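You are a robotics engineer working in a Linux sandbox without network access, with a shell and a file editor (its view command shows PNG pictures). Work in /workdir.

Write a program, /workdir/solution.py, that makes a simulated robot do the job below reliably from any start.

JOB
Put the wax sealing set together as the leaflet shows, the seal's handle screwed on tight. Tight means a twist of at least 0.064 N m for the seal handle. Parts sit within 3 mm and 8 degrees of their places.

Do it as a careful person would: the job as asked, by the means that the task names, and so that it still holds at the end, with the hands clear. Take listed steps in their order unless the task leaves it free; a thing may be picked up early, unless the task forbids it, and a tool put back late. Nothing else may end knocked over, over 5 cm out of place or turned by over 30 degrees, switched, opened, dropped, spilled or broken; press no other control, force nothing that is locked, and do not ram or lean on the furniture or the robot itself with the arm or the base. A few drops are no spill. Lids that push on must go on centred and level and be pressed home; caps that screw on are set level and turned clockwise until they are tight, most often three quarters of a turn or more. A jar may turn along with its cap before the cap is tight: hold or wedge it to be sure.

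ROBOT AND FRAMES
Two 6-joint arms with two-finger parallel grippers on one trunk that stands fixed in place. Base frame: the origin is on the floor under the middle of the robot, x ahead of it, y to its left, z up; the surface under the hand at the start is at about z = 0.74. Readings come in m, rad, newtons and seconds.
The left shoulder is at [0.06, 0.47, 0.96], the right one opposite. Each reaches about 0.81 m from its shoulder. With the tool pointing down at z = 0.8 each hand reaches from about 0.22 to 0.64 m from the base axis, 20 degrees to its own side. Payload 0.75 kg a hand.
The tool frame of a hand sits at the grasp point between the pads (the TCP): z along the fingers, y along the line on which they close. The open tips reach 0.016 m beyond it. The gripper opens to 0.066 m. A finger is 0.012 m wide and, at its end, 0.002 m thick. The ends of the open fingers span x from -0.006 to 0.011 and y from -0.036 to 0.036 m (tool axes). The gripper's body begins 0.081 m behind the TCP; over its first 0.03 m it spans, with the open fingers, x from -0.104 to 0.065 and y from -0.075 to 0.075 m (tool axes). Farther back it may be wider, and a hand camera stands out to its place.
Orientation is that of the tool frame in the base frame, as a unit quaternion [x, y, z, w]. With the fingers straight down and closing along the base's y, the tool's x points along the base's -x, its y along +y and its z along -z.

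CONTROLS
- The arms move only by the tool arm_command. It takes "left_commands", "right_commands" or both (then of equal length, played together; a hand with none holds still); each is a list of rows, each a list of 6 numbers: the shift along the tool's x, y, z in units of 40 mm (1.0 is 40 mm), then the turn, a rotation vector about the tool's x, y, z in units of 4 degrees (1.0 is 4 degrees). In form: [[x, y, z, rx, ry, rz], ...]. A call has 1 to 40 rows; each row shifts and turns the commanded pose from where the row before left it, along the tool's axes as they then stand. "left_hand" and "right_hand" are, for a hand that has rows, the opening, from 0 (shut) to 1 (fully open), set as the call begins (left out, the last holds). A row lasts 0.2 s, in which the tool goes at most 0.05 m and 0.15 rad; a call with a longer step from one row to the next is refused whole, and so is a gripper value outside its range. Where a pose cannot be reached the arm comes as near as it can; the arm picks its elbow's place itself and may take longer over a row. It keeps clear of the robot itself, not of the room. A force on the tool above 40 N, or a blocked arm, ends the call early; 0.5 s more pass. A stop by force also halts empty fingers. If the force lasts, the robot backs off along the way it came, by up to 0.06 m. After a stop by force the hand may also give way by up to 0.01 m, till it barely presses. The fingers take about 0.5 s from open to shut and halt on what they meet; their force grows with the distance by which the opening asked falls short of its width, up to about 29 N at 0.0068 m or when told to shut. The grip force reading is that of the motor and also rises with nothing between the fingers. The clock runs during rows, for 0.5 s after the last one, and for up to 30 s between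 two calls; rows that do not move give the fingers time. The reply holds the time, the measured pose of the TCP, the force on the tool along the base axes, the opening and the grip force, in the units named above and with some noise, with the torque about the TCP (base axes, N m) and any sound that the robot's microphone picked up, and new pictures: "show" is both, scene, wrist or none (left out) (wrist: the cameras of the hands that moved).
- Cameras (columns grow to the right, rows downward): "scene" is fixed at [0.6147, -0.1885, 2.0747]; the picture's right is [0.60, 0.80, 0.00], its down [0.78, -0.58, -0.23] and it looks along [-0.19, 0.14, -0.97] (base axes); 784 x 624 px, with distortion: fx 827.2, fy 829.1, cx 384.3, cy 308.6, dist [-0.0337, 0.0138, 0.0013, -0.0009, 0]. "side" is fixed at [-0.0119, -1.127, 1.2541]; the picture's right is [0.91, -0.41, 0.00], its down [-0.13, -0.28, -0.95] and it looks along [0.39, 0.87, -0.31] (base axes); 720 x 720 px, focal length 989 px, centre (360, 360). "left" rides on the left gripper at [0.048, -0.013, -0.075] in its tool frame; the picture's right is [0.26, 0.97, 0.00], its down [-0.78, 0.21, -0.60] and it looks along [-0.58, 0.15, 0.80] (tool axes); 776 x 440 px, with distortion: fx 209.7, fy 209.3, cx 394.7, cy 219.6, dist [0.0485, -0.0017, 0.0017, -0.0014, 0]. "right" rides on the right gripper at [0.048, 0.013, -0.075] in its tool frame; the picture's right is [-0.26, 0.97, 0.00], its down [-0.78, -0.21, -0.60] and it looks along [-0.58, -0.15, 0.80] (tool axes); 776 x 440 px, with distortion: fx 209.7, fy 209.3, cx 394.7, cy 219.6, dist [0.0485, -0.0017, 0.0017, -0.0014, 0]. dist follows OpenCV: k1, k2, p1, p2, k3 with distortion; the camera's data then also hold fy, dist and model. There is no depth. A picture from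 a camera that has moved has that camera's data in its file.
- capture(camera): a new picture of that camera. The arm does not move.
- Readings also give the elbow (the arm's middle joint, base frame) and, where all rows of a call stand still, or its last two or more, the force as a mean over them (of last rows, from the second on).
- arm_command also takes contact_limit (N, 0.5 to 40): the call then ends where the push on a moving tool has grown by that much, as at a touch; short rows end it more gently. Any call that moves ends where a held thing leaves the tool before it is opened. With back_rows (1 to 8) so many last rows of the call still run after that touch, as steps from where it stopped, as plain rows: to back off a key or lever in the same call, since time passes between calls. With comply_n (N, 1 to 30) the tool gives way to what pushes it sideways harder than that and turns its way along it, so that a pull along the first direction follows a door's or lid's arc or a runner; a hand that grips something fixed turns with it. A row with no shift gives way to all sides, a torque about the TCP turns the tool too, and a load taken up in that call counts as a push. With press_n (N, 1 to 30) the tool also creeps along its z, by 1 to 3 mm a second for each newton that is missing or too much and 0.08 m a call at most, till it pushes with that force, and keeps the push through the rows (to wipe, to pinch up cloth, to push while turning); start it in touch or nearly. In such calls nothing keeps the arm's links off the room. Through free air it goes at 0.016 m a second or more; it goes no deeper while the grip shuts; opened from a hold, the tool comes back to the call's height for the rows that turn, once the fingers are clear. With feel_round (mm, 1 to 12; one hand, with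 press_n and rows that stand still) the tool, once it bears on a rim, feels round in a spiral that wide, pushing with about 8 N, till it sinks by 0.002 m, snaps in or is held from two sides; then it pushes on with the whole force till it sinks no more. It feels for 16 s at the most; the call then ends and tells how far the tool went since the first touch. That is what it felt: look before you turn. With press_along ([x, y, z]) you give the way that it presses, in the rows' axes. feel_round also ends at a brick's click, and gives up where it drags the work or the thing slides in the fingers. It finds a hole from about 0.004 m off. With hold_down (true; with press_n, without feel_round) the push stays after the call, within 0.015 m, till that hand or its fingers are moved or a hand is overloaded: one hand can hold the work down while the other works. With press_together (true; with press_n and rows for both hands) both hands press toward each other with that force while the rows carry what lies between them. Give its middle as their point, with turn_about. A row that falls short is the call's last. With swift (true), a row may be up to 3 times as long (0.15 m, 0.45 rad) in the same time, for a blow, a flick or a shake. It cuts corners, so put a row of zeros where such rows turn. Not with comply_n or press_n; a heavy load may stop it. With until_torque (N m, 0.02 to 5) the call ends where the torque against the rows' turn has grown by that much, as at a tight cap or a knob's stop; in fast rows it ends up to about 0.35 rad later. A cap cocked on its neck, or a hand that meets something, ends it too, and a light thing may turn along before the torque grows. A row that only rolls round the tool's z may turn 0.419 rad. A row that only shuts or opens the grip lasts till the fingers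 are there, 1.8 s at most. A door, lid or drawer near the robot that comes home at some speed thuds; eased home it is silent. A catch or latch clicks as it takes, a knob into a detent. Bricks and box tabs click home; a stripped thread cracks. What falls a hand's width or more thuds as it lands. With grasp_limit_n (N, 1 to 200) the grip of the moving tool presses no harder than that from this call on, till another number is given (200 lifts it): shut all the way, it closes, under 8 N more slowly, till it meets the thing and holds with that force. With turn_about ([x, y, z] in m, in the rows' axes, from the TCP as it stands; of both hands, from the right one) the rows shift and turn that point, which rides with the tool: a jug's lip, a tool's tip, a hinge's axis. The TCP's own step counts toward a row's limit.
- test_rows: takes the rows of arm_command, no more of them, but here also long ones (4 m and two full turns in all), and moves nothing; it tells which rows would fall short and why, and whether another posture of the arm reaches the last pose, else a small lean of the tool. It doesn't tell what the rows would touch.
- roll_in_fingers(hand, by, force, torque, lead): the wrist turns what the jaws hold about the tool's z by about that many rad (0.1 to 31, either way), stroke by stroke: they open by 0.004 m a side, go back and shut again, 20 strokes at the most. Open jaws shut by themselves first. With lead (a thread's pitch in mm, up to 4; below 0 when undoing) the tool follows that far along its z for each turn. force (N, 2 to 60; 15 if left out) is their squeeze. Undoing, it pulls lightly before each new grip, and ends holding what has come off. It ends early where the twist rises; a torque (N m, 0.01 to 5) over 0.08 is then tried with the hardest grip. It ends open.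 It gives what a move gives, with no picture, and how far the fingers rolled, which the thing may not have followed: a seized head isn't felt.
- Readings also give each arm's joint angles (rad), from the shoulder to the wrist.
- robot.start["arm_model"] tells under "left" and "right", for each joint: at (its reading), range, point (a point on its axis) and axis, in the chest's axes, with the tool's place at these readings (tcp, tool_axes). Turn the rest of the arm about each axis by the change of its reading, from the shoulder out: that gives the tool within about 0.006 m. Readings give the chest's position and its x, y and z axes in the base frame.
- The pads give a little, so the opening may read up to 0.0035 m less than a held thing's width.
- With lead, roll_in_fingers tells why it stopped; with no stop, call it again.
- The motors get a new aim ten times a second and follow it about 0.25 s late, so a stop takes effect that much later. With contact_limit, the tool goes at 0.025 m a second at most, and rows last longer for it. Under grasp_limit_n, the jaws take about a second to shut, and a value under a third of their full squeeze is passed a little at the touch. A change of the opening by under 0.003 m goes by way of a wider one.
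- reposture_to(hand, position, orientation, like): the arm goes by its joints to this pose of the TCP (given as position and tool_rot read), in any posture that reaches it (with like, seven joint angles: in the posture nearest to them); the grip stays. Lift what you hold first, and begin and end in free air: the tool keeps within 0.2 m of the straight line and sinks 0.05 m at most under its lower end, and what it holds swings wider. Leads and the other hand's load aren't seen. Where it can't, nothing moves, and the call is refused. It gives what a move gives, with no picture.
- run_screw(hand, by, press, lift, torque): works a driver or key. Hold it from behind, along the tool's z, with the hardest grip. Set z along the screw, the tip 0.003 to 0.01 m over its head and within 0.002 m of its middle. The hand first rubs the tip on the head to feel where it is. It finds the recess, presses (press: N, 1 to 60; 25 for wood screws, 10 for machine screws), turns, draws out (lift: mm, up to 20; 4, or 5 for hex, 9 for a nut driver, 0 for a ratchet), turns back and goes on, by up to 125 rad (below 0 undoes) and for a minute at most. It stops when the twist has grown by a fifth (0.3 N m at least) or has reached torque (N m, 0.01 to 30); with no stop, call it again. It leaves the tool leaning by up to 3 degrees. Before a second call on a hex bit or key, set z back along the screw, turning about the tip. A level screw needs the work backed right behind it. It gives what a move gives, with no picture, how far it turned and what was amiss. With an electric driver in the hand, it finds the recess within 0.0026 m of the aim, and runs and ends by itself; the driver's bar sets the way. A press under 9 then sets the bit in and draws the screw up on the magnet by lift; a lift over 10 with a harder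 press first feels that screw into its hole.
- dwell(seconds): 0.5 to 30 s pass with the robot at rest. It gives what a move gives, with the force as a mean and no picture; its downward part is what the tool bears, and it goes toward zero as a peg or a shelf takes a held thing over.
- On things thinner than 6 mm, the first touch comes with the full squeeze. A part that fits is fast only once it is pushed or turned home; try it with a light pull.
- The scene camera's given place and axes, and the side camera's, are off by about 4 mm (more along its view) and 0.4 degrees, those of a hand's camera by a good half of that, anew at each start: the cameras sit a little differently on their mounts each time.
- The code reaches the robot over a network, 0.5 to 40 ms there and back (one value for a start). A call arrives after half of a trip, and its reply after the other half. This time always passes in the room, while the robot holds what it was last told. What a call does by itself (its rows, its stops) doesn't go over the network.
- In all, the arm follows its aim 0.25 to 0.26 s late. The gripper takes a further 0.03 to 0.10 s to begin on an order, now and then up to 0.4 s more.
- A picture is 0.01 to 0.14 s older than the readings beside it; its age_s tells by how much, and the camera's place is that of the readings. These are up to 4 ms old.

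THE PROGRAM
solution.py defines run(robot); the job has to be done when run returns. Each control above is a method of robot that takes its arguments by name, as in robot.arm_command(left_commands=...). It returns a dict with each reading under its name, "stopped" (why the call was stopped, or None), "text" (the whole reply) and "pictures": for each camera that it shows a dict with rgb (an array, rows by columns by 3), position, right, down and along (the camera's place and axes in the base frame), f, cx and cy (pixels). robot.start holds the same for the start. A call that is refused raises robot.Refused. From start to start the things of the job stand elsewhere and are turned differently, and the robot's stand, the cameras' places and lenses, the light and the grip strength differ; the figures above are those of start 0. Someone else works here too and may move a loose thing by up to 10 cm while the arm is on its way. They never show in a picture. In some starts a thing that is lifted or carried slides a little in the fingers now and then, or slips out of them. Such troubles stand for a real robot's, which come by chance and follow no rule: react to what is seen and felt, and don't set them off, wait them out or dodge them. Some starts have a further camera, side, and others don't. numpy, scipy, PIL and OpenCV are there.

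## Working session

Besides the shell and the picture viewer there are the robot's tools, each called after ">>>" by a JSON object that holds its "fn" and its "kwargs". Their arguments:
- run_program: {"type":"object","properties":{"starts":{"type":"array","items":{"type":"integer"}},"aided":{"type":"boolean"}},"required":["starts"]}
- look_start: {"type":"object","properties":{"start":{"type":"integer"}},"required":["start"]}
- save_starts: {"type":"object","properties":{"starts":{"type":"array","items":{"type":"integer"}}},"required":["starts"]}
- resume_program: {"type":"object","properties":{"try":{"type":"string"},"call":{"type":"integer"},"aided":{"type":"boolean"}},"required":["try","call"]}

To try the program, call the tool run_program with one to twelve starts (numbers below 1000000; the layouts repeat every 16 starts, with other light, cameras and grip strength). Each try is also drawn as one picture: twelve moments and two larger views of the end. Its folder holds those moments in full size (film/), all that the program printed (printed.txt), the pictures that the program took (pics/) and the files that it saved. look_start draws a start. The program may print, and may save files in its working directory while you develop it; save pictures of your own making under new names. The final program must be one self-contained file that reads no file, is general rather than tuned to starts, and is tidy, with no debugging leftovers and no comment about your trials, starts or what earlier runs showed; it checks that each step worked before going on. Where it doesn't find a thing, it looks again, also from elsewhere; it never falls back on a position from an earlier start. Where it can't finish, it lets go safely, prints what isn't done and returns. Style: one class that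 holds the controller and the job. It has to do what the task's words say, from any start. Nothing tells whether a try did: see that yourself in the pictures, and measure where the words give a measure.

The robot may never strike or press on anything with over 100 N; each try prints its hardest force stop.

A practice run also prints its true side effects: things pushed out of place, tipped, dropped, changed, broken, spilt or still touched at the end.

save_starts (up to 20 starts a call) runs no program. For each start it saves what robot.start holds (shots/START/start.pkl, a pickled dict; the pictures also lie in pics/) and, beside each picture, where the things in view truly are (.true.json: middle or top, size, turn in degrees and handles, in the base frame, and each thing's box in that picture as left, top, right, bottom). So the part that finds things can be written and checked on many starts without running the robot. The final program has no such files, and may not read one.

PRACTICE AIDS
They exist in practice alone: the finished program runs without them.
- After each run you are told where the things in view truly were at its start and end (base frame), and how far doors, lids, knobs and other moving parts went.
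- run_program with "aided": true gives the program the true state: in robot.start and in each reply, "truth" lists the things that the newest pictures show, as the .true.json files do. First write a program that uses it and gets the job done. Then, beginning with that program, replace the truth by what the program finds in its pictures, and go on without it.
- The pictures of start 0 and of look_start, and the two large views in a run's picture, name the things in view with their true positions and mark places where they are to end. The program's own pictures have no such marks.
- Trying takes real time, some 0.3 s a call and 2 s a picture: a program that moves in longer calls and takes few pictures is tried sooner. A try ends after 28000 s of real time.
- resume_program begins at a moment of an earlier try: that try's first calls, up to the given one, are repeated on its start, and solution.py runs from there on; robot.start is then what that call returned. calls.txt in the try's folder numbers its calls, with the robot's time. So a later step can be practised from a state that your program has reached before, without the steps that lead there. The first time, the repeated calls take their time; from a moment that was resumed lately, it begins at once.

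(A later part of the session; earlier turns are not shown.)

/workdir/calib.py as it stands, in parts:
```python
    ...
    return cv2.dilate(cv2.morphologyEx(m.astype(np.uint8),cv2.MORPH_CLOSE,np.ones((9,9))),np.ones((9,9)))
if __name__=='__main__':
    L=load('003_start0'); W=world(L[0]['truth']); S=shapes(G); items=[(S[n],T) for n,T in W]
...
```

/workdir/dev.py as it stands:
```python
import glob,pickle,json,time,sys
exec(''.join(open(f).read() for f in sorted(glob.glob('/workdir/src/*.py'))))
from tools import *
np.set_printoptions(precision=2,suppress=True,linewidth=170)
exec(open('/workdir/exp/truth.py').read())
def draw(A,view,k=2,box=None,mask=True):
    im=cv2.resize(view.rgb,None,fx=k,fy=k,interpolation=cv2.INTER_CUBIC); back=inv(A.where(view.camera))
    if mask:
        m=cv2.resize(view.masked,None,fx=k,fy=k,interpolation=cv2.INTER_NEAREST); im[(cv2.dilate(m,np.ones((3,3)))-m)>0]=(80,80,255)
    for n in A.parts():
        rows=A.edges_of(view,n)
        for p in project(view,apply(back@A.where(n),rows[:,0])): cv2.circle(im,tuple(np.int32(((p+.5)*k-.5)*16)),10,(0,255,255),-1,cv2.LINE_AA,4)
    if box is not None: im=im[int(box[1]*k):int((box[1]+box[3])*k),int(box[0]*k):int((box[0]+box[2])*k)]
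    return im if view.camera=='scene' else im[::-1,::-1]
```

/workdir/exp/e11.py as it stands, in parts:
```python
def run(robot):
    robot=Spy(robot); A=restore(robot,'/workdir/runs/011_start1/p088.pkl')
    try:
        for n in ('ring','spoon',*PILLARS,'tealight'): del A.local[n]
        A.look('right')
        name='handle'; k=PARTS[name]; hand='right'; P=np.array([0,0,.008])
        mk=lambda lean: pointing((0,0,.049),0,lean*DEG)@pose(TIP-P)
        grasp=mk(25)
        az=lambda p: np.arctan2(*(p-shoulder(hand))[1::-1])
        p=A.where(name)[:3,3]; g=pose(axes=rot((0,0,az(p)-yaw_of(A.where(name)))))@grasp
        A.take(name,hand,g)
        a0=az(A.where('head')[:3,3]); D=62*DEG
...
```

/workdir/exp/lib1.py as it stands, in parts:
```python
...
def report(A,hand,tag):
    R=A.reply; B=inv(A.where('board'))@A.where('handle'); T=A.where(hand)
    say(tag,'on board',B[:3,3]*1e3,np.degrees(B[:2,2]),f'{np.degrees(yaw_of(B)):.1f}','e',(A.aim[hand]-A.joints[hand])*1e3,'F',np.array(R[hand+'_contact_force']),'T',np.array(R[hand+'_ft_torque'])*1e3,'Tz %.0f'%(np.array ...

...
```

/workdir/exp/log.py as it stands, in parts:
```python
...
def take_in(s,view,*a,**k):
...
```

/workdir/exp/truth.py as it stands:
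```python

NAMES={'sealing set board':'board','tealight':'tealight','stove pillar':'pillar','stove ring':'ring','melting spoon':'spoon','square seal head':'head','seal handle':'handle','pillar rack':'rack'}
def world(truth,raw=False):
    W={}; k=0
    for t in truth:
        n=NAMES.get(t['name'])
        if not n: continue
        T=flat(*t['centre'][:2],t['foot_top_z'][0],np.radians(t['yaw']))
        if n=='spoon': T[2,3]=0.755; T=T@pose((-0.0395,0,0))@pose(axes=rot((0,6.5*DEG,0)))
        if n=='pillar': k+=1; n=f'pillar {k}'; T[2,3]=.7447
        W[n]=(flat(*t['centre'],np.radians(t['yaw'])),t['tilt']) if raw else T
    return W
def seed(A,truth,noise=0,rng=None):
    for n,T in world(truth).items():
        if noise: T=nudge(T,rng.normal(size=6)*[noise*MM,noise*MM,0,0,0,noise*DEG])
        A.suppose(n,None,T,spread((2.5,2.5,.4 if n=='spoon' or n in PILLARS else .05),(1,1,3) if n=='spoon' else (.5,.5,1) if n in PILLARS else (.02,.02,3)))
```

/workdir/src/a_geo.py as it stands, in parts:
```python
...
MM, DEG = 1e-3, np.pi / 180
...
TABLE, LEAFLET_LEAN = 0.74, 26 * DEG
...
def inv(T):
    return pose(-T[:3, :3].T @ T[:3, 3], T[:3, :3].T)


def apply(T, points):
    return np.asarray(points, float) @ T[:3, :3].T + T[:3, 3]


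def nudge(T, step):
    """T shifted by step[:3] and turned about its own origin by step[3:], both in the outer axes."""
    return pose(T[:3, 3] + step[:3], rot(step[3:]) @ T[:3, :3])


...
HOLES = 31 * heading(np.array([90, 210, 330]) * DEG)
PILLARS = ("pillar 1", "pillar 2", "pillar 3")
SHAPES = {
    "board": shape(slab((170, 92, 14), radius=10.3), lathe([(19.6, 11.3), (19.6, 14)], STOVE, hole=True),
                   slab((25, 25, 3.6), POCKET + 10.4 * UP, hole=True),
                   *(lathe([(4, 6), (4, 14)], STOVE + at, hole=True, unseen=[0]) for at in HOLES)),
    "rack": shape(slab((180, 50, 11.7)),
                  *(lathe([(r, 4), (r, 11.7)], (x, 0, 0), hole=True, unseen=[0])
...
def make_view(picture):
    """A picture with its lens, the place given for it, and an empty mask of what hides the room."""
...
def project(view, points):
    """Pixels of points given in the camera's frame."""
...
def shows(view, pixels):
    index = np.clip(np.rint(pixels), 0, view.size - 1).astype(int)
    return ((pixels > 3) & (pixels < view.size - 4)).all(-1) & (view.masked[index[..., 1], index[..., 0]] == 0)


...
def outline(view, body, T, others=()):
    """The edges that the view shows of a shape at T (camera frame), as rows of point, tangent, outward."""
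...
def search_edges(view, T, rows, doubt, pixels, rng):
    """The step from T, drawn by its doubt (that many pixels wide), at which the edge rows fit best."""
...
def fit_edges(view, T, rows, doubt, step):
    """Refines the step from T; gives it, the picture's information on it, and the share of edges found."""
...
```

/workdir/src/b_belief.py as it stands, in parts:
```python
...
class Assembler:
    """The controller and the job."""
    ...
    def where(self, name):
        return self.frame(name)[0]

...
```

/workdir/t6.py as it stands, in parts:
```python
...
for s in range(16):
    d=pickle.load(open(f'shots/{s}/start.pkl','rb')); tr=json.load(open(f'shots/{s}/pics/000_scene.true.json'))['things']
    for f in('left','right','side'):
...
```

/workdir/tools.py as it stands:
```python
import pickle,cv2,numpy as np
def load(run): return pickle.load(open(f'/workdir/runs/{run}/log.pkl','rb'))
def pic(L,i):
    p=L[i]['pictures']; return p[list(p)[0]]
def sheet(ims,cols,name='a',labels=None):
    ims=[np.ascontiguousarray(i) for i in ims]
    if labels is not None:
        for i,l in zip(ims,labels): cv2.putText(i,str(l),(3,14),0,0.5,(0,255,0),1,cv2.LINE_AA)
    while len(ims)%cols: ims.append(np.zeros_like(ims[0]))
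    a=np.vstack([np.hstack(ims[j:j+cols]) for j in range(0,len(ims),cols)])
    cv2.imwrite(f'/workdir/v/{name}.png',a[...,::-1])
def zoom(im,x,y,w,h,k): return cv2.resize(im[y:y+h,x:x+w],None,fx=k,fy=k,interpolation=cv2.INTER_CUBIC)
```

```bash
cd /workdir && sed -n '/<lower/,$p' runs/016_start1/log.txt | grep  'TRUTH\|^s[0-9]\|^open\|STOP' | sed 's/on board //; s/ T \[[^]]*\]//; s/  */ /g' | awk '/^open/{print "   open",$2,$3,$4;next}{print}' | cut -c1-170 | grep -v '^s[4-9]\.[0134]'
```

```text
s0.0 miss [ 1.4 3.3 -0.1 0.8 0.3 -0.8] e [ 2. -9.5 11.6 -15.4 -7.1 7.7] Fz 2.6 Tz 35 w 0.0224 33.0
s0.1 miss [ 0.3 0.5 0.5 0.2 -0.4 0.2] e [ 2.5 -12.8 16.4 -1.8 -7.1 1.4] Fz 2.5 Tz 19 w 0.0218 33.0
s0.2 miss [ 0.7 0.9 0.3 -0.8 -0.6 0.4] e [ 7.9 23.5 0.4 -2.7 6.1 14. ] Fz 6.9 Tz -2 w 0.0218 33.0
s0.3 miss [ 0.3 0.9 0.6 -0.9 -0.4 0.9] e [10.3 26.7 -5.8 14.1 7.8 1.1] Fz 7.9 Tz -21 w 0.0218 33.1
s0.4 miss [ 0.1 0.3 0.3 -0.9 -0.6 0.6] e [14.4 29. -6.1 15.1 3. 3.6] Fz 9.6 Tz -36 w 0.0218 33.2
 TRUTH board [516. -25. 747.] yaw -90 tilt 0; head [515. -79. 761.] yaw -90 tilt 0; handle [515. -79. 800.] yaw -37 tilt 0;
   open [54. -0.3 26.
s1.0 miss [ 1. 3.5 -0. 1.5 0.5 -0.9] e [ -2.6 -15.2 12.2 -2. -3.6 -2.8] Fz 2.9 Tz 43 w 0.0221 33.0
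s1.1 miss [ 0.5 2.8 0.4 -0.1 -0.6 -0.1] e [ 4.8 -14. 7.7 -8.4 -0.7 13.5] Fz 2.0 Tz -4 w 0.0219 32.7
s1.2 miss [ 0.2 1.5 0.4 -0.6 -0.7 0.9] e [ 7.2 17.7 0.7 4.8 4.9 4.4] Fz 5.7 Tz -27 w 0.0219 32.8
s1.3 miss [-0.1 1.2 0.3 -1.2 -1. 0.5] e [15.4 22. -3.5 -0.1 7.2 19.2] Fz 6.0 Tz -61 w 0.0219 33.2
s1.4 miss [ 0.2 -0.7 0.2 -0.8 -0.6 0.7] e [15.1 18.8 5. 10.6 -4.4 11.7] Fz 8.1 Tz -21 w 0.0219 33.0
 TRUTH board [516. -25. 747.] yaw -90 tilt 0; head [515. -78. 761.] yaw -90 tilt 0; handle [515. -78. 800.] yaw -158 tilt 0;
   open [53.7 -0.3 25.9]
s2.0 miss [ 0.2 2.8 -0. 1. 0.2 -0.9] e [ 0.8 -10.7 12.5 -14. -10.4 5.3] Fz 3.9 Tz 32 w 0.0224 33.1
s2.1 miss [-0.8 1.8 0.2 -0.1 -0.2 0.1] e [ 5. -9.7 8.5 -6.8 -1. 9.6] Fz 2.5 Tz 6 w 0.0224 32.6
s2.2 miss [-0.2 1.7 0.5 -0.8 -0.7 0.7] e [10.3 23.2 -1.7 -3.3 6.3 12.1] Fz 7.1 Tz -61 w 0.022 32.5
s2.3 miss [-0.1 1.2 0.1 -0.9 -0.7 1. ] e [14.2 25.5 -2.5 6.5 1.4 6.2] Fz 7.1 Tz -36 w 0.022 33.3
s2.4 miss [-0.6 0. 0.1 -0.5 -0.4 0.2] e [15.7 24.2 1.2 17.7 -4.1 10.8] Fz 9.3 Tz -104 w 0.022 33.0
held TRUTH board [516. -25. 747.] yaw -90 tilt 0; head [515. -78. 761.] yaw -90 tilt 1; handle [515. -78. 800.] yaw 82 tilt 1;
 TRUTH board [516. -25. 747.] yaw -90 tilt 0; head [516. -78. 761.] yaw -90 tilt 0; handle [516. -78. 800.] yaw 82 tilt 0;
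   open [53.6 0. 25.6]
s3.0 miss [ 0. 4. -0.1 0.9 -0.1 -0.8] e [ 0.9 -9.6 12.5 -11.7 -11.4 4.7] Fz 3.4 Tz 15 w 0.022 33.2
s3.1 miss [-0.3 2.2 0.9 -0.2 -0.7 0.1] e [ 6.7 -10.5 10.5 -14.2 -6.5 17.3] Fz 2.0 Tz -17 w 0.022 32.7
s3.2 miss [-0.7 1.3 0.8 -0.5 -0.7 0.9] e [ 9.6 19.6 6.6 -0.3 -3.4 10.3] Fz 5.8 Tz -29 w 0.022 33.2
s3.3 miss [ 0.1 1.1 0.5 -1. -0.4 0.9] e [12.9 26.4 -4.3 12.5 2.3 3.2] Fz 7.1 Tz -52 w 0.022 32.9
s3.4 miss [ 0. -0.2 0.3 -1. -0.3 0.4] e [ 15.2 30.9 -10.6 18.8 4.7 3.3] Fz 8.6 Tz -28 w 0.0222 33.4
 TRUTH board [516. -25. 747.] yaw -90 tilt 0; head [515. -78. 761.] yaw -90 tilt 0; handle [515. -78. 799.] yaw -37 tilt 0;
   open [53.8 -0.2 25.2]
s4.2 miss [ 0.5 1.8 0.1 -0.9 -0.8 0.5] e [ 7.1 21.2 -2.4 -5.4 7.7 14.5] Fz 5.8 Tz -10 w 0.0221 33.1
 TRUTH board [516. -25. 747.] yaw -90 tilt 0; head [515. -79. 761.] yaw -90 tilt 0; handle [515. -79. 799.] yaw -159 tilt 0;
   open [53.9 -0.2 24.6]
s5.2 miss [-0.6 1.4 0.6 -0.8 -0.5 0.6] e [ 9.4 23.6 2. -0.6 2.8 8.2] Fz 7.3 Tz 1 w 0.022 33.1
held TRUTH board [516. -25. 747.] yaw -90 tilt 0; head [515. -78. 761.] yaw -91 tilt 1; handle [515. -77. 799.] yaw 81 tilt 1;
 TRUTH board [516. -25. 747.] yaw -90 tilt 0; head [515. -78. 761.] yaw -90 tilt 0; handle [515. -78. 799.] yaw 81 tilt 0;
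   open [53.7 0. 24.6]
s6.2 miss [ 0.1 1.9 1.1 -1. -0.9 0.6] e [ 10.3 24.1 -2. -10. 7.1 17.8] Fz 5.7 Tz -54 w 0.022 32.9
 TRUTH board [516. -25. 747.] yaw -90 tilt 0; head [515. -78. 761.] yaw -90 tilt 0; handle [515. -78. 798.] yaw -39 tilt 0;
   open [53.6 -0.2 24.2]
s7.2 miss [-0.4 1.6 0.6 -1. -1. 1. ] e [10. 22.6 4. -8.2 3.3 9.6] Fz 6.1 Tz 28 w 0.0219 33.7
 TRUTH board [516. -25. 747.] yaw -90 tilt 0; head [515. -79. 761.] yaw -90 tilt 0; handle [515. -79. 798.] yaw -158 tilt 0;
   open [53.9 -0.2 23.6]
s8.2 miss [-0.3 1.8 0.4 -0.7 -0.4 0.6] e [10.3 24.5 -5.4 3.1 9.2 6.8] Fz 5.3 Tz 7 w 0.0219 33.5
held TRUTH board [516. -25. 747.] yaw -90 tilt 0; head [515. -78. 761.] yaw -90 tilt 1; handle [514. -77. 798.] yaw 82 tilt 1;
 TRUTH board [516. -25. 747.] yaw -90 tilt 0; head [515. -78. 761.] yaw -90 tilt 0; handle [515. -78. 798.] yaw 82 tilt 0;
   open [53.6 -0.1 23.6]
s9.2 miss [ 0.6 2.1 0.9 -0.7 -0.8 0.5] e [ 9.1 27.9 -7. -1.3 7.2 9.1] Fz 6.4 Tz -6 w 0.0222 32.8
 TRUTH board [515. -25. 747.] yaw -90 tilt 0; head [515. -78. 761.] yaw -90 tilt 0; handle [515. -78. 797.] yaw -37 tilt 0;
   open [53.7 -0.2 23.2]
s10.0 miss [ 0.9 5.2 -0.4 1.2 0.6 -0.8] e [ 1. -7.4 0.8 -6.1 -0.4 1.5] Fz 0.1 Tz 35 w 0.0223 33.0
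s10.1 miss [-0.6 2.4 0.3 -0.2 -0.9 0.3] e [ 8.6 -13. 9.3 -11.6 -6.5 9.5] Fz 1.2 Tz -12 w 0.0221 32.8
s10.2 miss [-0.6 1.3 0.3 -0.6 -0.5 0.9] e [10.4 18.7 0.8 6.7 2.5 -0.2] Fz 4.0 Tz -25 w 0.0221 33.5
s10.3 miss [ 0.4 1. 0.1 -0.9 -0.6 0.7] e [14.3 24.5 -7.3 13.9 4.1 2. ] Fz 6.6 Tz -36 w 0.0221 32.3
s10.4 miss [ 0.6 -0.4 0.2 -0.7 -1. 0.5] e [ 17.3 19. 7.4 12. -13.8 10.3] Fz 9.7 Tz -56 w 0.0221 32.7
 TRUTH board [515. -25. 747.] yaw -90 tilt 0; head [514. -78. 761.] yaw -90 tilt 0; handle [514. -78. 797.] yaw -157 tilt 0;
   open [53.6 -0.2 22.9]
s11.0 miss [-0.3 3.3 -0.1 1. 0.3 -0.8] e [ 1.9 -8.3 10.4 -9.8 -6.5 -0.6] Fz 2.8 Tz 23 w 0.022 32.6
s11.1 miss [-0.5 2.3 0.1 -0.1 -0.3 -0. ] e [ 6.9 -6.3 4.8 -5.7 2.1 9.2] Fz 2.0 Tz -1 w 0.022 33.3
s11.2 miss [-0.2 1.9 0.1 -0.3 -0.9 0.5] e [11.6 23.2 3.9 -1. -3.6 14.9] Fz 5.6 Tz -16 w 0.0218 33.1
s11.3 miss [-0.8 1.8 0.4 -1.2 -0.5 1. ] e [17.6 28.7 -7.3 9.9 7. 5.1] Fz 9.0 Tz -46 w 0.0218 33.0
s11.4 miss [ 0.1 0.1 -0. -0.4 -0.6 0.3] e [ 17.9 24.6 4.3 17.7 -10.5 12.8] Fz 9.0 Tz -154 w 0.0218 32.5
held TRUTH board [515. -25. 747.] yaw -90 tilt 0; head [514. -78. 761.] yaw -91 tilt 2; handle [514. -76. 797.] yaw 84 tilt 2;
 TRUTH board [515. -25. 747.] yaw -90 tilt 0; head [514. -78. 761.] yaw -91 tilt 0; handle [514. -78. 797.] yaw 84 tilt 0;
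   open [53.8 -0. 22.1]
s12.0 miss [-1. 3.5 0.2 1.2 0.6 -1.6] e [ 2.7 -5. 9. -5.7 -5.4 18.6] Fz 3.3 Tz -244 w 0.0227 33.2
s12.1 miss [-0.6 1.5 1.7 0. -0.5 -0.2] e [ 7.2 -8. 9.2 -5.6 -1.1 26.5] Fz 2.5 Tz -286 w 0.0224 33.3
s12.2 miss [ 0.6 2. 2.3 -0.5 -0.8 1.1] e [ 9.5 25.2 -2.2 10. 2.9 9.7] Fz 8.0 Tz -189 w 0.0223 33.3
s12.3 miss [ 0.7 2.3 3.7 -1.3 -1.1 1.4] e [ 17.2 29.5 -11.6 8. 6.7 6.4] Fz 6.5 Tz -23 w 0.0222 32.9
s12.4 miss [ 3.4 -2.7 4.7 -0.8 -0.9 0.4] e [12.6 25.9 -3.8 10.2 -5.6 8.4] Fz 6.8 Tz -143 w 0.0215 33.2
held TRUTH board [520. -27. 747.] yaw -98 tilt 0; head [513. -80. 762.] yaw -100 tilt 4; handle [514. -77. 797.] yaw 72 tilt 4;
 TRUTH board [520. -27. 747.] yaw -98 tilt 0; head [513. -81. 761.] yaw -99 tilt 0; handle [513. -81. 797.] yaw 73 tilt 0;
   open [54. 0.2 22.7]
s13.0 miss [-0.4 6.9 0.6 1.5 0.9 -1.7] e [ 4.6 -13.3 10.5 -3. -7.3 19.2] Fz 1.6 Tz -242 w 0.0222 32.8
s13.1 miss [-0. 4. 1.3 0.2 -0.5 0.5] e [ 10.2 -14. 8.6 4.4 -4.3 9. ] Fz -0.1 Tz -157 w 0.022 33.0
s13.2 miss [ 6.2 -1.6 1.9 -0.9 -0.9 0.4] e [ 4.5 24.1 -13.7 5.2 10.6 9.5] Fz 5.0 Tz -197 w 0.0226 33.1
s13.3 miss [ 3.2 -2. 2.4 -0.8 -1.1 -0.1] e [ 7.8 22.3 -7.3 3.8 2. 27.9] Fz 5.7 Tz -304 w 0.0222 33.4
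s13.4 miss [ 2.4 -1.5 3.1 -0.8 -0.8 0.2] e [ 8.9 24.6 -11.4 9. -0. 23.8] Fz 5.8 Tz -336 w 0.0221 33.2
held TRUTH board [526. -27. 747.] yaw -113 tilt 0; head [505. -76. 761.] yaw -117 tilt 0; handle [505. -76. 797.] yaw 56 tilt 0;
 TRUTH board [526. -27. 747.] yaw -113 tilt 0; head [505. -77. 761.] yaw -115 tilt 0; handle [505. -76. 797.] yaw 57 tilt 0;
   open [53.7 0.1 22.1]
s14.0 miss [ 1. 5. 1.1 1.4 0.9 -1.5] e [ 1.2 -10.3 8.4 -1.6 -3.8 9.5] Fz 1.9 Tz -80 w 0.0223 33.3
s14.1 miss [ 0.9 3. 2.2 0.1 -0.5 -0.4] e [ 8.5 -13.1 9.3 -6.4 -3.1 26.7] Fz 0.9 Tz -211 w 0.0226 33.0
s14.2 miss [ 4.7 0. 2.4 -0.4 -0.8 0.1] e [ 4.6 23. -6.7 6.3 3.5 20.7] Fz 5.5 Tz -305 w 0.0222 33.0
s14.3 miss [ 2.5 -0.8 4. -1.1 -0.9 0.9] e [ 7.8 21.8 -6.9 10.3 2.8 12.4] Fz 4.9 Tz -207 w 0.0219 32.5
s14.4 miss [ 0.9 0.3 4.7 -0.9 -0.8 0.6] e [ 12.8 24.4 -10.5 11.1 0.2 14.2] Fz 6.3 Tz -150 w 0.0219 32.9
held TRUTH board [525. -28. 747.] yaw -122 tilt 0; head [497. -74. 761.] yaw -125 tilt 1; handle [497. -74. 797.] yaw 48 tilt 1;
 TRUTH board [525. -28. 747.] yaw -122 tilt 0; head [497. -74. 761.] yaw -125 tilt 0; handle [497. -74. 797.] yaw 48 tilt 0;
   open [54.4 -1.7 23.8]
```

>>> {"fn": "save_starts", "kwargs": {"starts": [16,17,18,19,20,21,22,23,24,25,26,27,28,29,30,31,32,33,34,35]}}

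```text
shots/16: start.pkl, pics/000_scene.true.json, pics/000_right.true.json, pics/000_left.true.json, pics/000_side.true.json
shots/17: start.pkl, pics/000_scene.true.json, pics/000_right.true.json, pics/000_left.true.json, pics/000_side.true.json
shots/18: start.pkl, pics/000_scene.true.json, pics/000_right.true.json, pics/000_left.true.json, pics/000_side.true.json
shots/19: start.pkl, pics/000_scene.true.json, pics/000_right.true.json, pics/000_left.true.json, pics/000_side.true.json
shots/20: start.pkl, pics/000_scene.true.json, pics/000_right.true.json, pics/000_left.true.json, pics/000_side.true.json
shots/21: start.pkl, pics/000_scene.true.json, pics/000_right.true.json, pics/000_left.true.json, pics/000_side.true.json
shots/22: start.pkl, pics/000_scene.true.json, pics/000_right.true.json, pics/000_left.true.json, pics/000_side.true.json
shots/23: start.pkl, pics/000_scene.true.json, pics/000_right.true.json, pics/000_left.true.json, pics/000_side.true.json
shots/24: start.pkl, pics/000_scene.true.json, pics/000_right.true.json, pics/000_left.true.json, pics/000_side.true.json
shots/25: start.pkl, pics/000_scene.true.json, pics/000_right.true.json, pics/000_left.true.json, pics/000_side.true.json
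shots/26: start.pkl, pics/000_scene.true.json, pics/000_right.true.json, pics/000_left.true.json, pics/000_side.true.json
shots/27: start.pkl, pics/000_scene.true.json, pics/000_right.true.json, pics/000_left.true.json, pics/000_side.true.json
shots/28: start.pkl, pics/000_scene.true.json, pics/000_right.true.json, pics/000_left.true.json, pics/000_side.true.json
shots/29: start.pkl, pics/000_scene.true.json, pics/000_right.true.json, pics/000_left.true.json, pics/000_side.true.json
shots/30: start.pkl, pics/000_scene.true.json, pics/000_right.true.json, pics/000_left.true.json, pics/000_side.true.json
shots/31: start.pkl, pics/000_scene.true.json, pics/000_right.true.json, pics/000_left.true.json, pics/000_side.true.json
shots/32: start.pkl, pics/000_scene.true.json, pics/000_right.true.json, pics/000_left.true.json, pics/000_side.true.json
shots/33: start.pkl, pics/000_scene.true.json, pics/000_right.true.json, pics/000_left.true.json, pics/000_side.true.json
shots/34: start.pkl, pics/000_scene.true.json, pics/000_right.true.json, pics/000_left.true.json, pics/000_side.true.json
shots/35: start.pkl, pics/000_scene.true.json, pics/000_right.true.json, pics/000_left.true.json, pics/000_side.true.json
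```

```bash
cd /workdir && export OMP_NUM_THREADS=1 && cat > t8.py <<'EOF'
from dev import *
def overhead(view,scale=1.25*MM):
    eye=view.given[:3,3]; x,y=np.meshgrid(np.arange(.75,.25,-scale),np.arange(.5,-.5,-scale),indexing='ij')
    px=project(view,apply(inv(view.given),np.dstack([x,y,0*x+TABLE])))
    return cv2.remap(view.rgb,px.astype(np.float32),None,cv2.INTER_CUBIC)
ss=[int(a) for a in sys.argv[1:]]
ims=[overhead(make_view(pickle.load(open(f'shots/{s}/start.pkl','rb'))['pictures']['scene']))[40:,40:760] for s in ss]
sheet(ims,2,labels=ss)
EOF
ls shots | wc -l
```

```text
36
```

```bash
cd /workdir && export OMP_NUM_THREADS=1 && python t8.py 16 17 18 19 20 21 22 23 && cp v/a.png v/b.png && python t8.py 24 25 26 27 28 29 30 31
```

```text
(no output)
```

View /workdir/v/b.png

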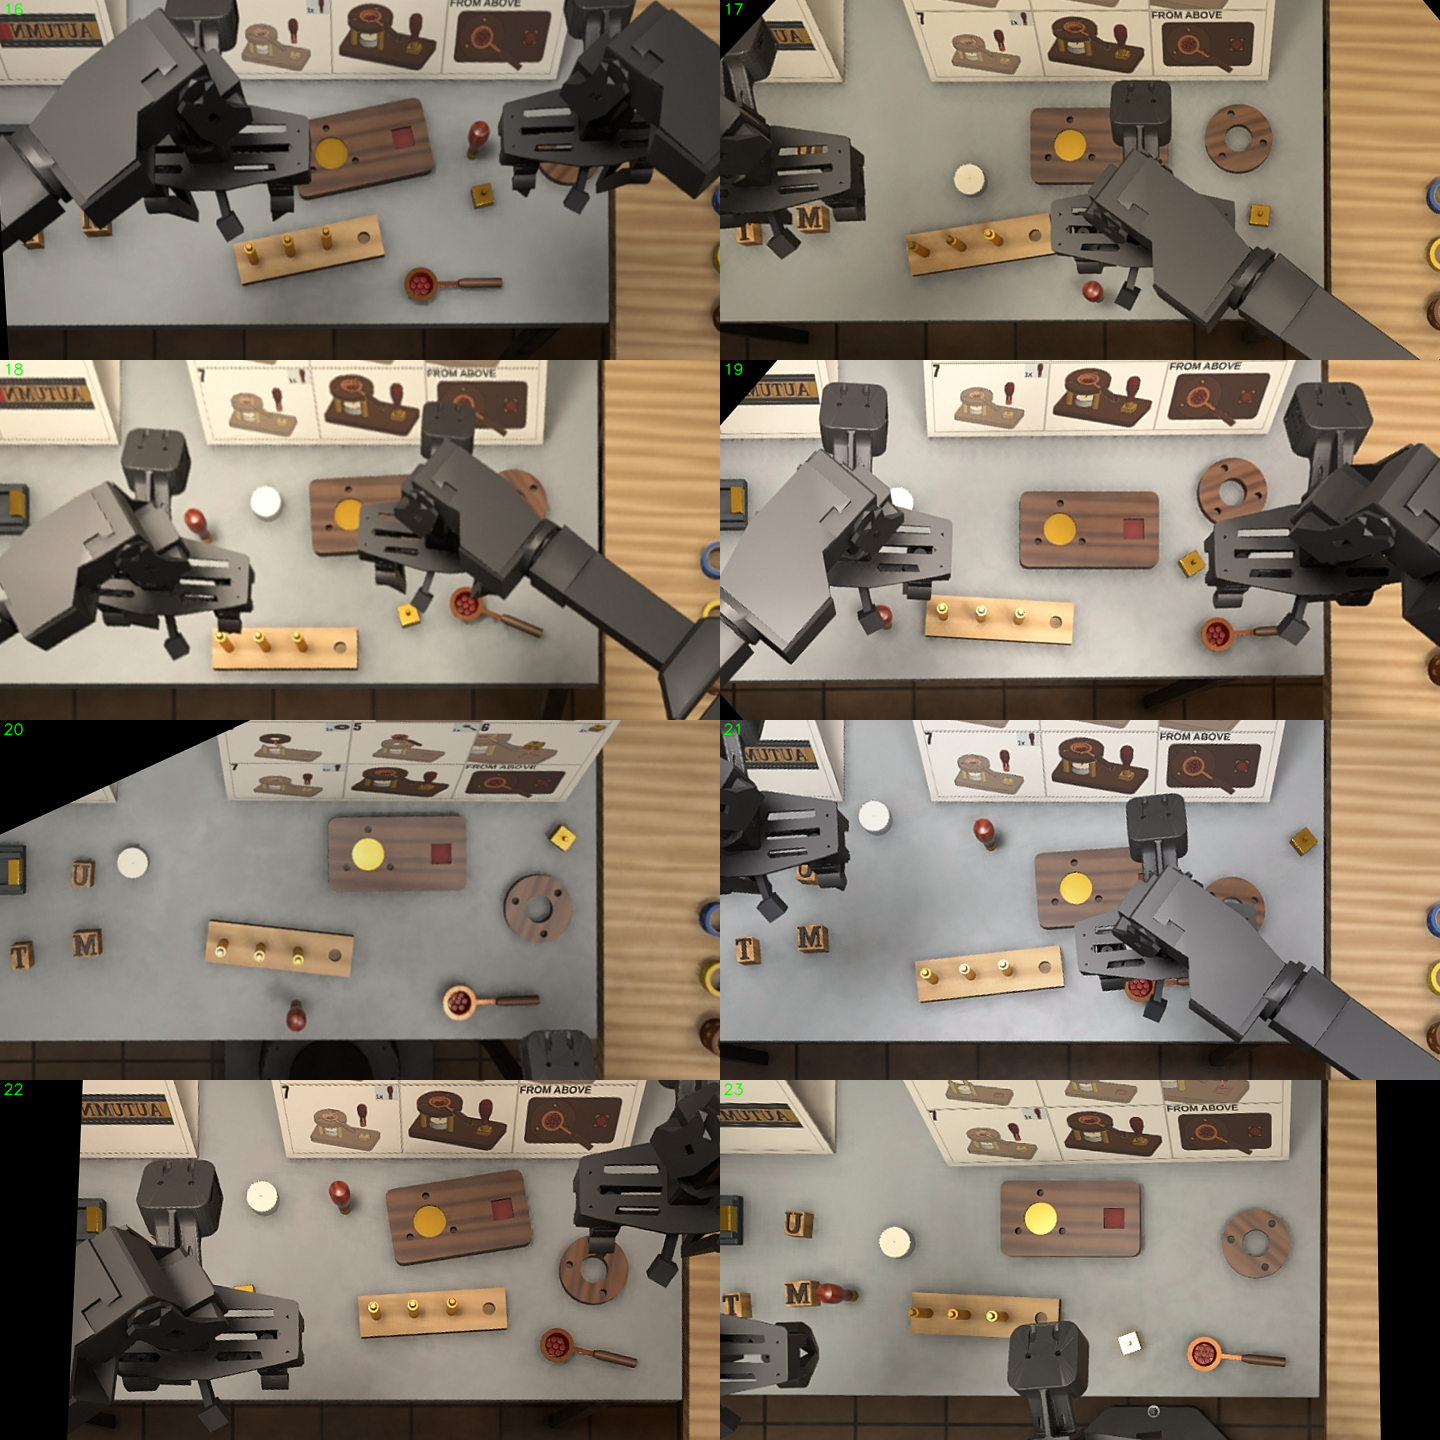

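View /workdir/v/a.png

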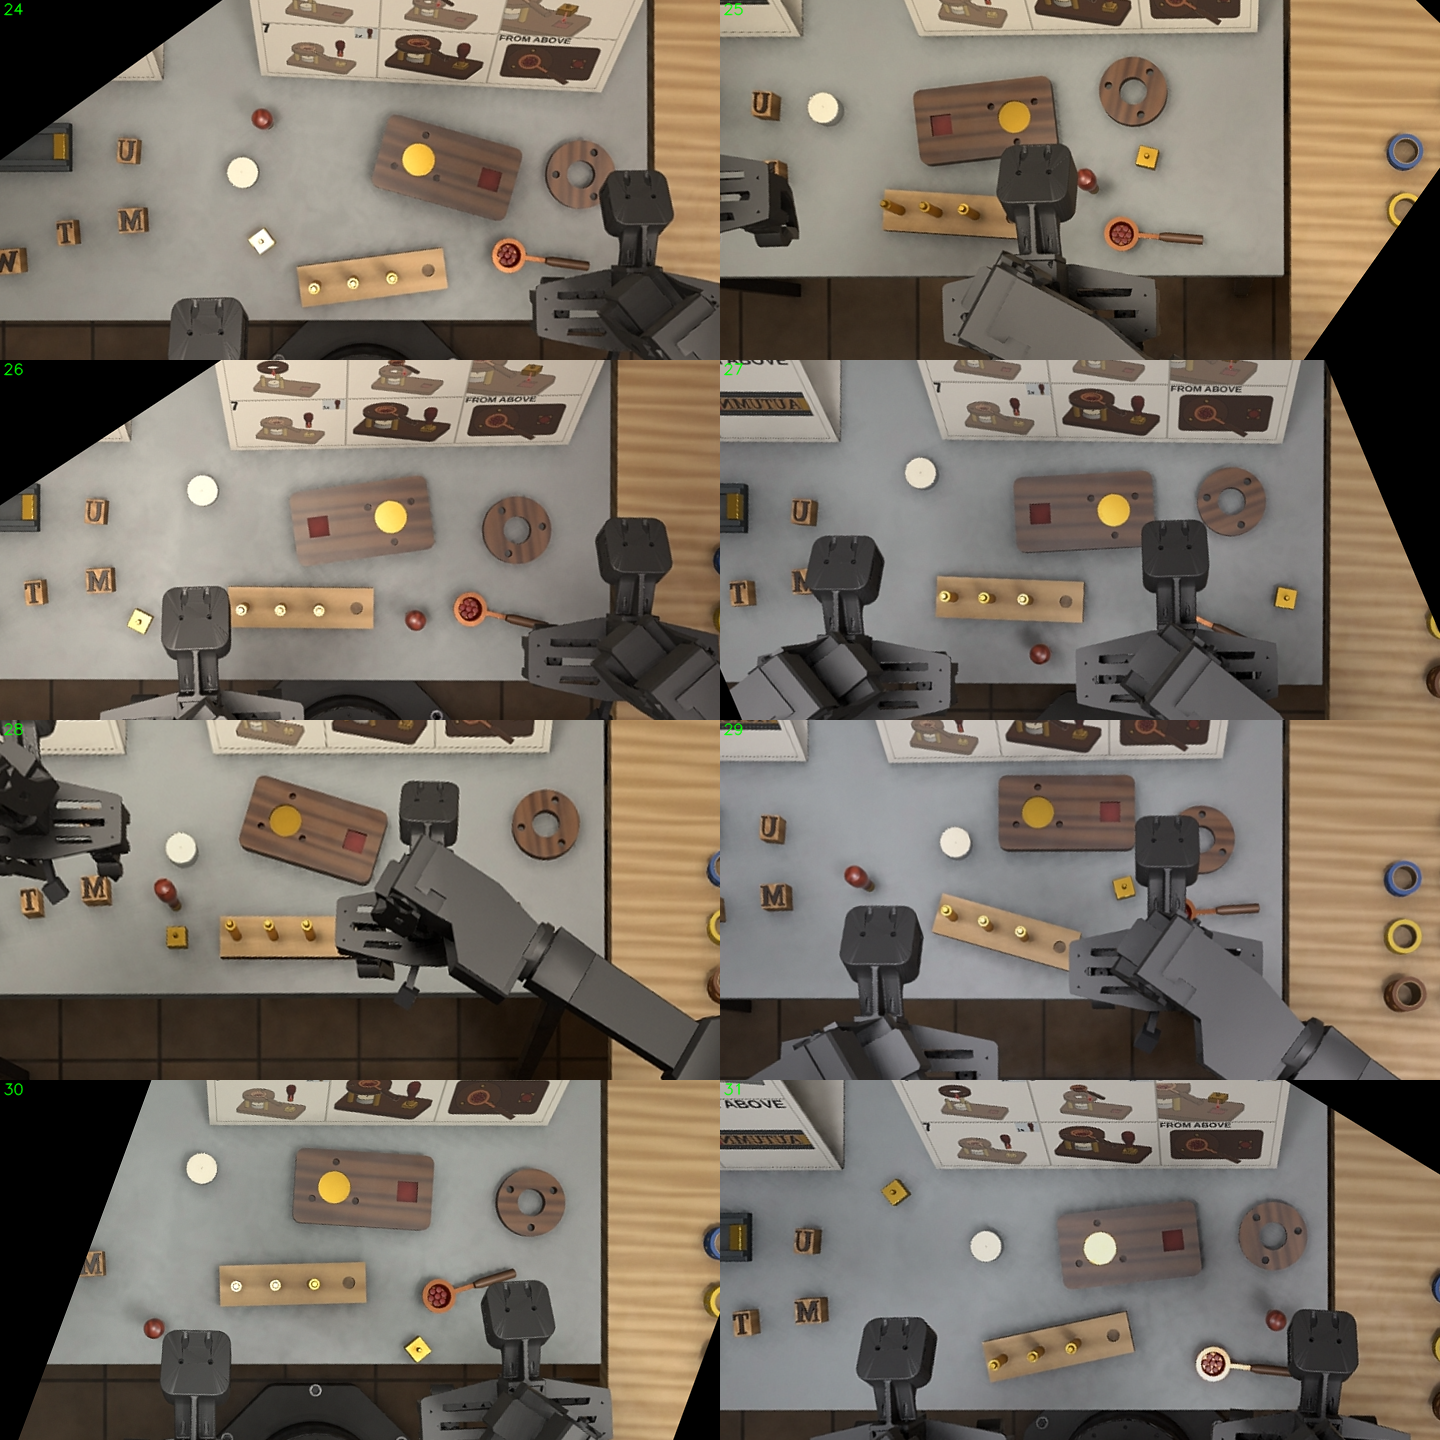

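```bash
cd /workdir && export OMP_NUM_THREADS=1 && cat > src/a_scene.py <<'EOF'


# ------------------------------------------------------------------ the table from above

GRAIN, CORNER, EXTENT = 1.5 * MM, np.array([0.78, 0.48]), (640, 380)


def overhead(picture):
    """The scene picture as its camera would take it looking straight down."""
    seen = make_view(picture)
    eye = seen.given[:3, 3]
    column, row = np.meshgrid(*map(np.arange, EXTENT))
    source = project(seen, apply(inv(seen.given), on_table(column, row))).astype(np.float32)
    cy, cx = (CORNER - eye[:2]) / GRAIN
    view = make_view(dict(rgb=cv2.remap(seen.rgb, source, None, cv2.INTER_CUBIC), position=eye, right=(0, -1, 0),
                          down=(-1, 0, 0), along=(0, 0, -1), f=(eye[2] - TABLE) / GRAIN, cx=cx, cy=cy))
    view.masked[~shows(seen, source)] = 1
    view.camera = "scene"
    return view


def on_table(column, row):
    return np.stack(np.broadcast_arrays(CORNER[0] - GRAIN * row, CORNER[1] - GRAIN * column, TABLE), -1)
EOF
cat > t9.py <<'EOF'
from dev import *
def truth_of(s):
    tr=json.load(open(f'shots/{s}/pics/000_scene.true.json')); return tr if isinstance(tr,list) else tr['things']
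P={'board':[(20,30,14),(20,-30,14),(-70,30,14),(75,-30,14)],'rack':[(46,15,11.7),(46,-15,11.7),(0,20,11.7)],'tealight':[(9,0,15),(0,9,15),(-9,0,15),(0,-9,15)],'ring':[(29,0,9.7),(-29,0,9.7),(0,-29,9.7)],
'spoon':[(0,0,-5),(6,0,-5),(-6,0,-5),(0,6,-5)],'head':[(7,7,12),(7,-7,12),(-7,7,12),(-7,-7,12)],'handle':[(6,0,58),(-6,0,58),(0,6,58),(0,-6,58)],'pillar 1':[(0,0,50),(0,0,45)],'pillar 2':[(0,0,50),(0,0,45)]}
out={n:[] for n in P}
if __name__=='__main__':
  for s in range(36):
    st=pickle.load(open(f'shots/{s}/start.pkl','rb')); view=overhead(st['pictures']['scene']); W=world(truth_of(s))
    L=np.log(view.tones+8); m=L[100:300,150:480].reshape(-1,3); m=m[(m[:,1]>np.log(90))&(np.abs(m[:,0]-m[:,2])<.25)]; g=np.median(m,0)
    for n in P:
        if n not in W: continue
        T=inv(view.given)@W[n]; rows=outline(view,SHAPES[n.replace('2','1')],T)
        if len(rows)<10: continue
        D=np.diag([8e-3,8e-3,1e-4,1e-4,1e-4,1e-2])**2
        step=search_edges(view,T,rows,D,6,np.random.default_rng(0)); step,_,share=fit_edges(view,T,rows,D,step)
        if share<.6: continue
        px=np.rint(project(view,apply(nudge(T,step),np.array(P[n])*MM))).astype(int); c=np.median(L[px[:,1],px[:,0]],0)-g
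        out[n].append([c[0]-c[1],c[2]-c[1],c[1],share,len(rows)])
  for n,v in out.items():
    v=np.array(v); print(n,len(v)); 
    if len(v): print(np.percentile(v,[0,10,50,90,100],axis=0).T)
EOF
python t9.py; python -c "
import json;print(json.load(open('shots/16/pics/000_scene.true.json')))" | cut -c1-600
```

```text
board 34
[[  0.05   0.14   0.22   0.25   0.26]
 [ -0.18  -0.17  -0.15  -0.07  -0.06]
 [ -0.59  -0.54  -0.43  -0.18  -0.16]
 [  0.67   0.82   0.94   0.98   1.  ]
 [202.   220.6  242.5  252.   259.  ]]
rack 36
[[  0.08   0.15   0.19   0.21   0.21]
 [ -0.32  -0.3   -0.27  -0.25  -0.23]
 [ -0.17  -0.01   0.08   0.18   0.23]
 [  0.67   0.77   0.84   0.89   0.95]
 [143.   149.   150.   152.   183.  ]]
tealight 32
[[-0.04 -0.03  0.03  0.05  0.05]
 [-0.11 -0.1  -0.07  0.01  0.09]
 [-1.22  0.29  0.42  0.49  0.51]
 [ 0.77  0.89  0.93  1.    1.  ]
 [36.   37.   42.5  45.   46.  ]]
ring 23
[[  0.13   0.17   0.24   0.3    0.31]
 [ -0.18  -0.16  -0.12  -0.07  -0.05]
 [ -0.75  -0.72  -0.56  -0.36  -0.22]
 [  0.64   0.78   0.94   0.98   1.  ]
 [ 95.    95.2   98.   103.8  109.  ]]
spoon 29
[[  0.02   0.43   0.67   0.89   0.96]
 [ -0.14  -0.09  -0.04  -0.01   0.01]
 [ -1.23  -1.19  -0.92  -0.5   -0.3 ]
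 [  0.67   0.8    0.92   0.98   1.  ]
 [126.   129.   132.   134.   135.  ]]
head 33
[[-0.03 -0.02  0.25  0.3   0.31]
 [-1.08 -1.06 -0.96 -0.19  0.07]
 [-0.51 -0.43  0.06  0.44  0.51]
 [ 0.68  0.75  0.87  0.96  1.  ]
 [38.   39.   40.   44.6  46.  ]]
handle 36
[[ 0.11  0.49  0.6   0.66  0.7 ]
 [-0.24 -0.18 -0.15 -0.11 -0.06]
 [-1.07 -0.88 -0.73 -0.58 -0.44]
 [ 0.61  0.84  0.94  1.    1.  ]
 [27.   33.   52.5  58.5  60.  ]]
pillar 1 31
[[-0.03  0.02  0.22  0.33  0.35]
 [-1.26 -1.17 -0.93 -0.03  0.01]
 [-0.74 -0.58 -0.25  0.11  0.46]
 [ 0.61  0.67  0.88  0.96  0.98]
 [38.   41.   44.   48.   49.  ]]
pillar 2 31
[[-0.03  0.01  0.14  0.32  0.38]
 [-1.29 -1.18 -0.66 -0.12 -0.05]
 [-0.74 -0.51 -0.07  0.43  0.49]
 [ 0.61  0.75  0.91  0.95  0.98]
 [38.   39.   43.   48.   50.  ]]
{'time_s': 0.0, 'things': [{'name': 'sealing set board', 'centre': [0.515, 0.005, 0.747], 'size': [0.17, 0.092, 0.014], 'yaw': -78.0, 'tilt': 0, 'foot_top_z': [0.74, 0.754], 'box': [296, 195, 426, 295]}, {'name': 'tealight', 'centre': [0.521, 0.21, 0.747], 'size': [0.038, 0.038, 0.015], 'yaw': 20.0, 'tilt': 0, 'foot_top_z': [0.74, 0.755]}, {'name': 'stove pillar', 'centre': [0.377, 0.136, 0.773], 'size': [0.012, 0.012, 0.056], 'yaw': -79.0, 'tilt': 0, 'foot_top_z': [0.745, 0.801], 'box': [246, 340, 262, 361]}, {'name': 'stove pillar', 'centre': [0.386, 0.091, 0.773], 'size': [0.012, 0.012, 0.0
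```

```bash
cd /workdir && export OMP_NUM_THREADS=1 && cat > t10.py <<'EOF'
from dev import *
def snap(run,n):
    st,v=pickle.load(open(f'runs/{run}/p{n:03d}.pkl','rb')); A=Assembler.__new__(Assembler); vars(A).update(st)
    v['rgb']=cv2.imdecode(v['rgb'],-1); v['masked']=cv2.imdecode(v['masked'],-1); view=SimpleNamespace(**v); view.tones=cv2.GaussianBlur(view.rgb.astype(np.float32),(0,0),.6); view.maps={}
    return A,view
if __name__=='__main__':
    run=sys.argv[1]; name=sys.argv[2]; ims=[]
    for n in map(int,sys.argv[3:]):
        A,view=snap(run,n); sh=A.take_in(view); print(n,{k:round(v,2) for k,v in sh.items()})
        b=SHAPES[name]; c=project(view,apply(inv(A.where(view.camera))@A.where(name),(b.low+b.high)/2))
        x,y=int(np.clip(c[0]-110,0,view.size[0]-220)),int(np.clip(c[1]-90,0,view.size[1]-180))
        ims.append(draw(A,view,3,(x,y,220,180)))
    sheet(ims,2,labels=sys.argv[3:])
EOF
grep -n '>take\|>lower\|>let_go\|^ *P' runs/011_start1/log.txt | sed -n '/take spoon/,/lower head/p' | cut -c1-150; python t10.py 011_start1 spoon 65 68 73 75 76 83
```

```text
314:>take spoon right [62.1 -0.  15.7]  #210
315: P65 #213 sp/271:0.89 ra/138:0.95 he/107:0.88 bo/78:0.90!14 ha/77:0.87
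316: P66 #215 sp/253:0.85 he/213:0.87 ra/134:0.94 ha/73:0.88 bo/56:0.62
317: P67 #217 sp/451:0.77 he/213:0.84 ra/134:0.93 ha/69:0.83 bo/33:0.58
323: P68 #221 sp/456:0.77 he/212:0.80 ra/134:0.92 ha/68:0.84 bo/31:0.52
326: P69 #223 sp/273:0.78 he/212:0.83 ra/69:0.94 bo/57:0.88 ha/30:0.87
329: P70 #225 sp/272:0.78 he/214:0.86 bo/94:0.96 ra/63:0.90 ha/29:0.83
333:>lower spoon right board [-36.    0.   66.7] 0.013  #225
334: P71 #228 bo/287:0.99 sp/275:0.65 ra/215:0.93!22 ri/41:0.54
337: P72 #230 bo/277:0.97 sp/272:0.67 ra/215:0.93 ri/31:0.55
349: P73 #238 sp/272:0.67 bo/269:0.97 ra/215:0.92 ri/31:0.71
356: P74 #243 sp/255:0.72 bo/253:0.95 ra/215:0.94 ri/63:0.52
364: P75 #249 bo/235:0.96 ra/215:0.90 sp/147:0.56 ri/83:0.33
368:>let_go spoon right board  #249
371: P76 #252 bo/253:0.93 ra/176:0.93 ri/145:0.34 sp/118:0.74
377:>take head right [ 0.1 -0.  25.3]  #252
378: P77 #255 bo/96:0.96 he/93:0.88
379: P78 #257 he/176:0.81 bo/63:0.70
380: P79 #259 he/177:0.86 bo/29:0.55
386: P80 #263 he/177:0.87 bo/28:0.57
389: P81 #265 he/128:0.81 bo/70:0.83
392: P82 #267 he/128:0.79 bo/106:0.75
396:>lower head right board [54.   0.  10.4] 0.0036  #267
65 {'spoon': np.float64(0.89), 'rack': np.float64(0.95), 'head': np.float64(0.88), 'board': np.float64(0.9), 'handle': np.float64(0.87)}
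68 {'spoon': np.float64(0.77), 'head': np.float64(0.8), 'rack': np.float64(0.92), 'handle': np.float64(0.84), 'board': np.float64(0.52)}
73 {'spoon': np.float64(0.67), 'board': np.float64(0.97), 'rack': np.float64(0.92), 'ring': np.float64(0.71)}
75 {'board': np.float64(0.96), 'rack': np.float64(0.9), 'spoon': np.float64(0.56), 'ring': np.float64(0.33)}
76 {'board': np.float64(0.93), 'rack': np.float64(0.93), 'ring': np.float64(0.34), 'spoon': np.float64(0.74)}
83 {'board': np.float64(0.92), 'ring': np.float64(0.81), 'head': np.float64(0.77), 'spoon': np.float64(0.41), 'handle': np.float64(0.77), 'pillar 1': np.float64(0.8), 'tealight': np.float64(0.42)}
```

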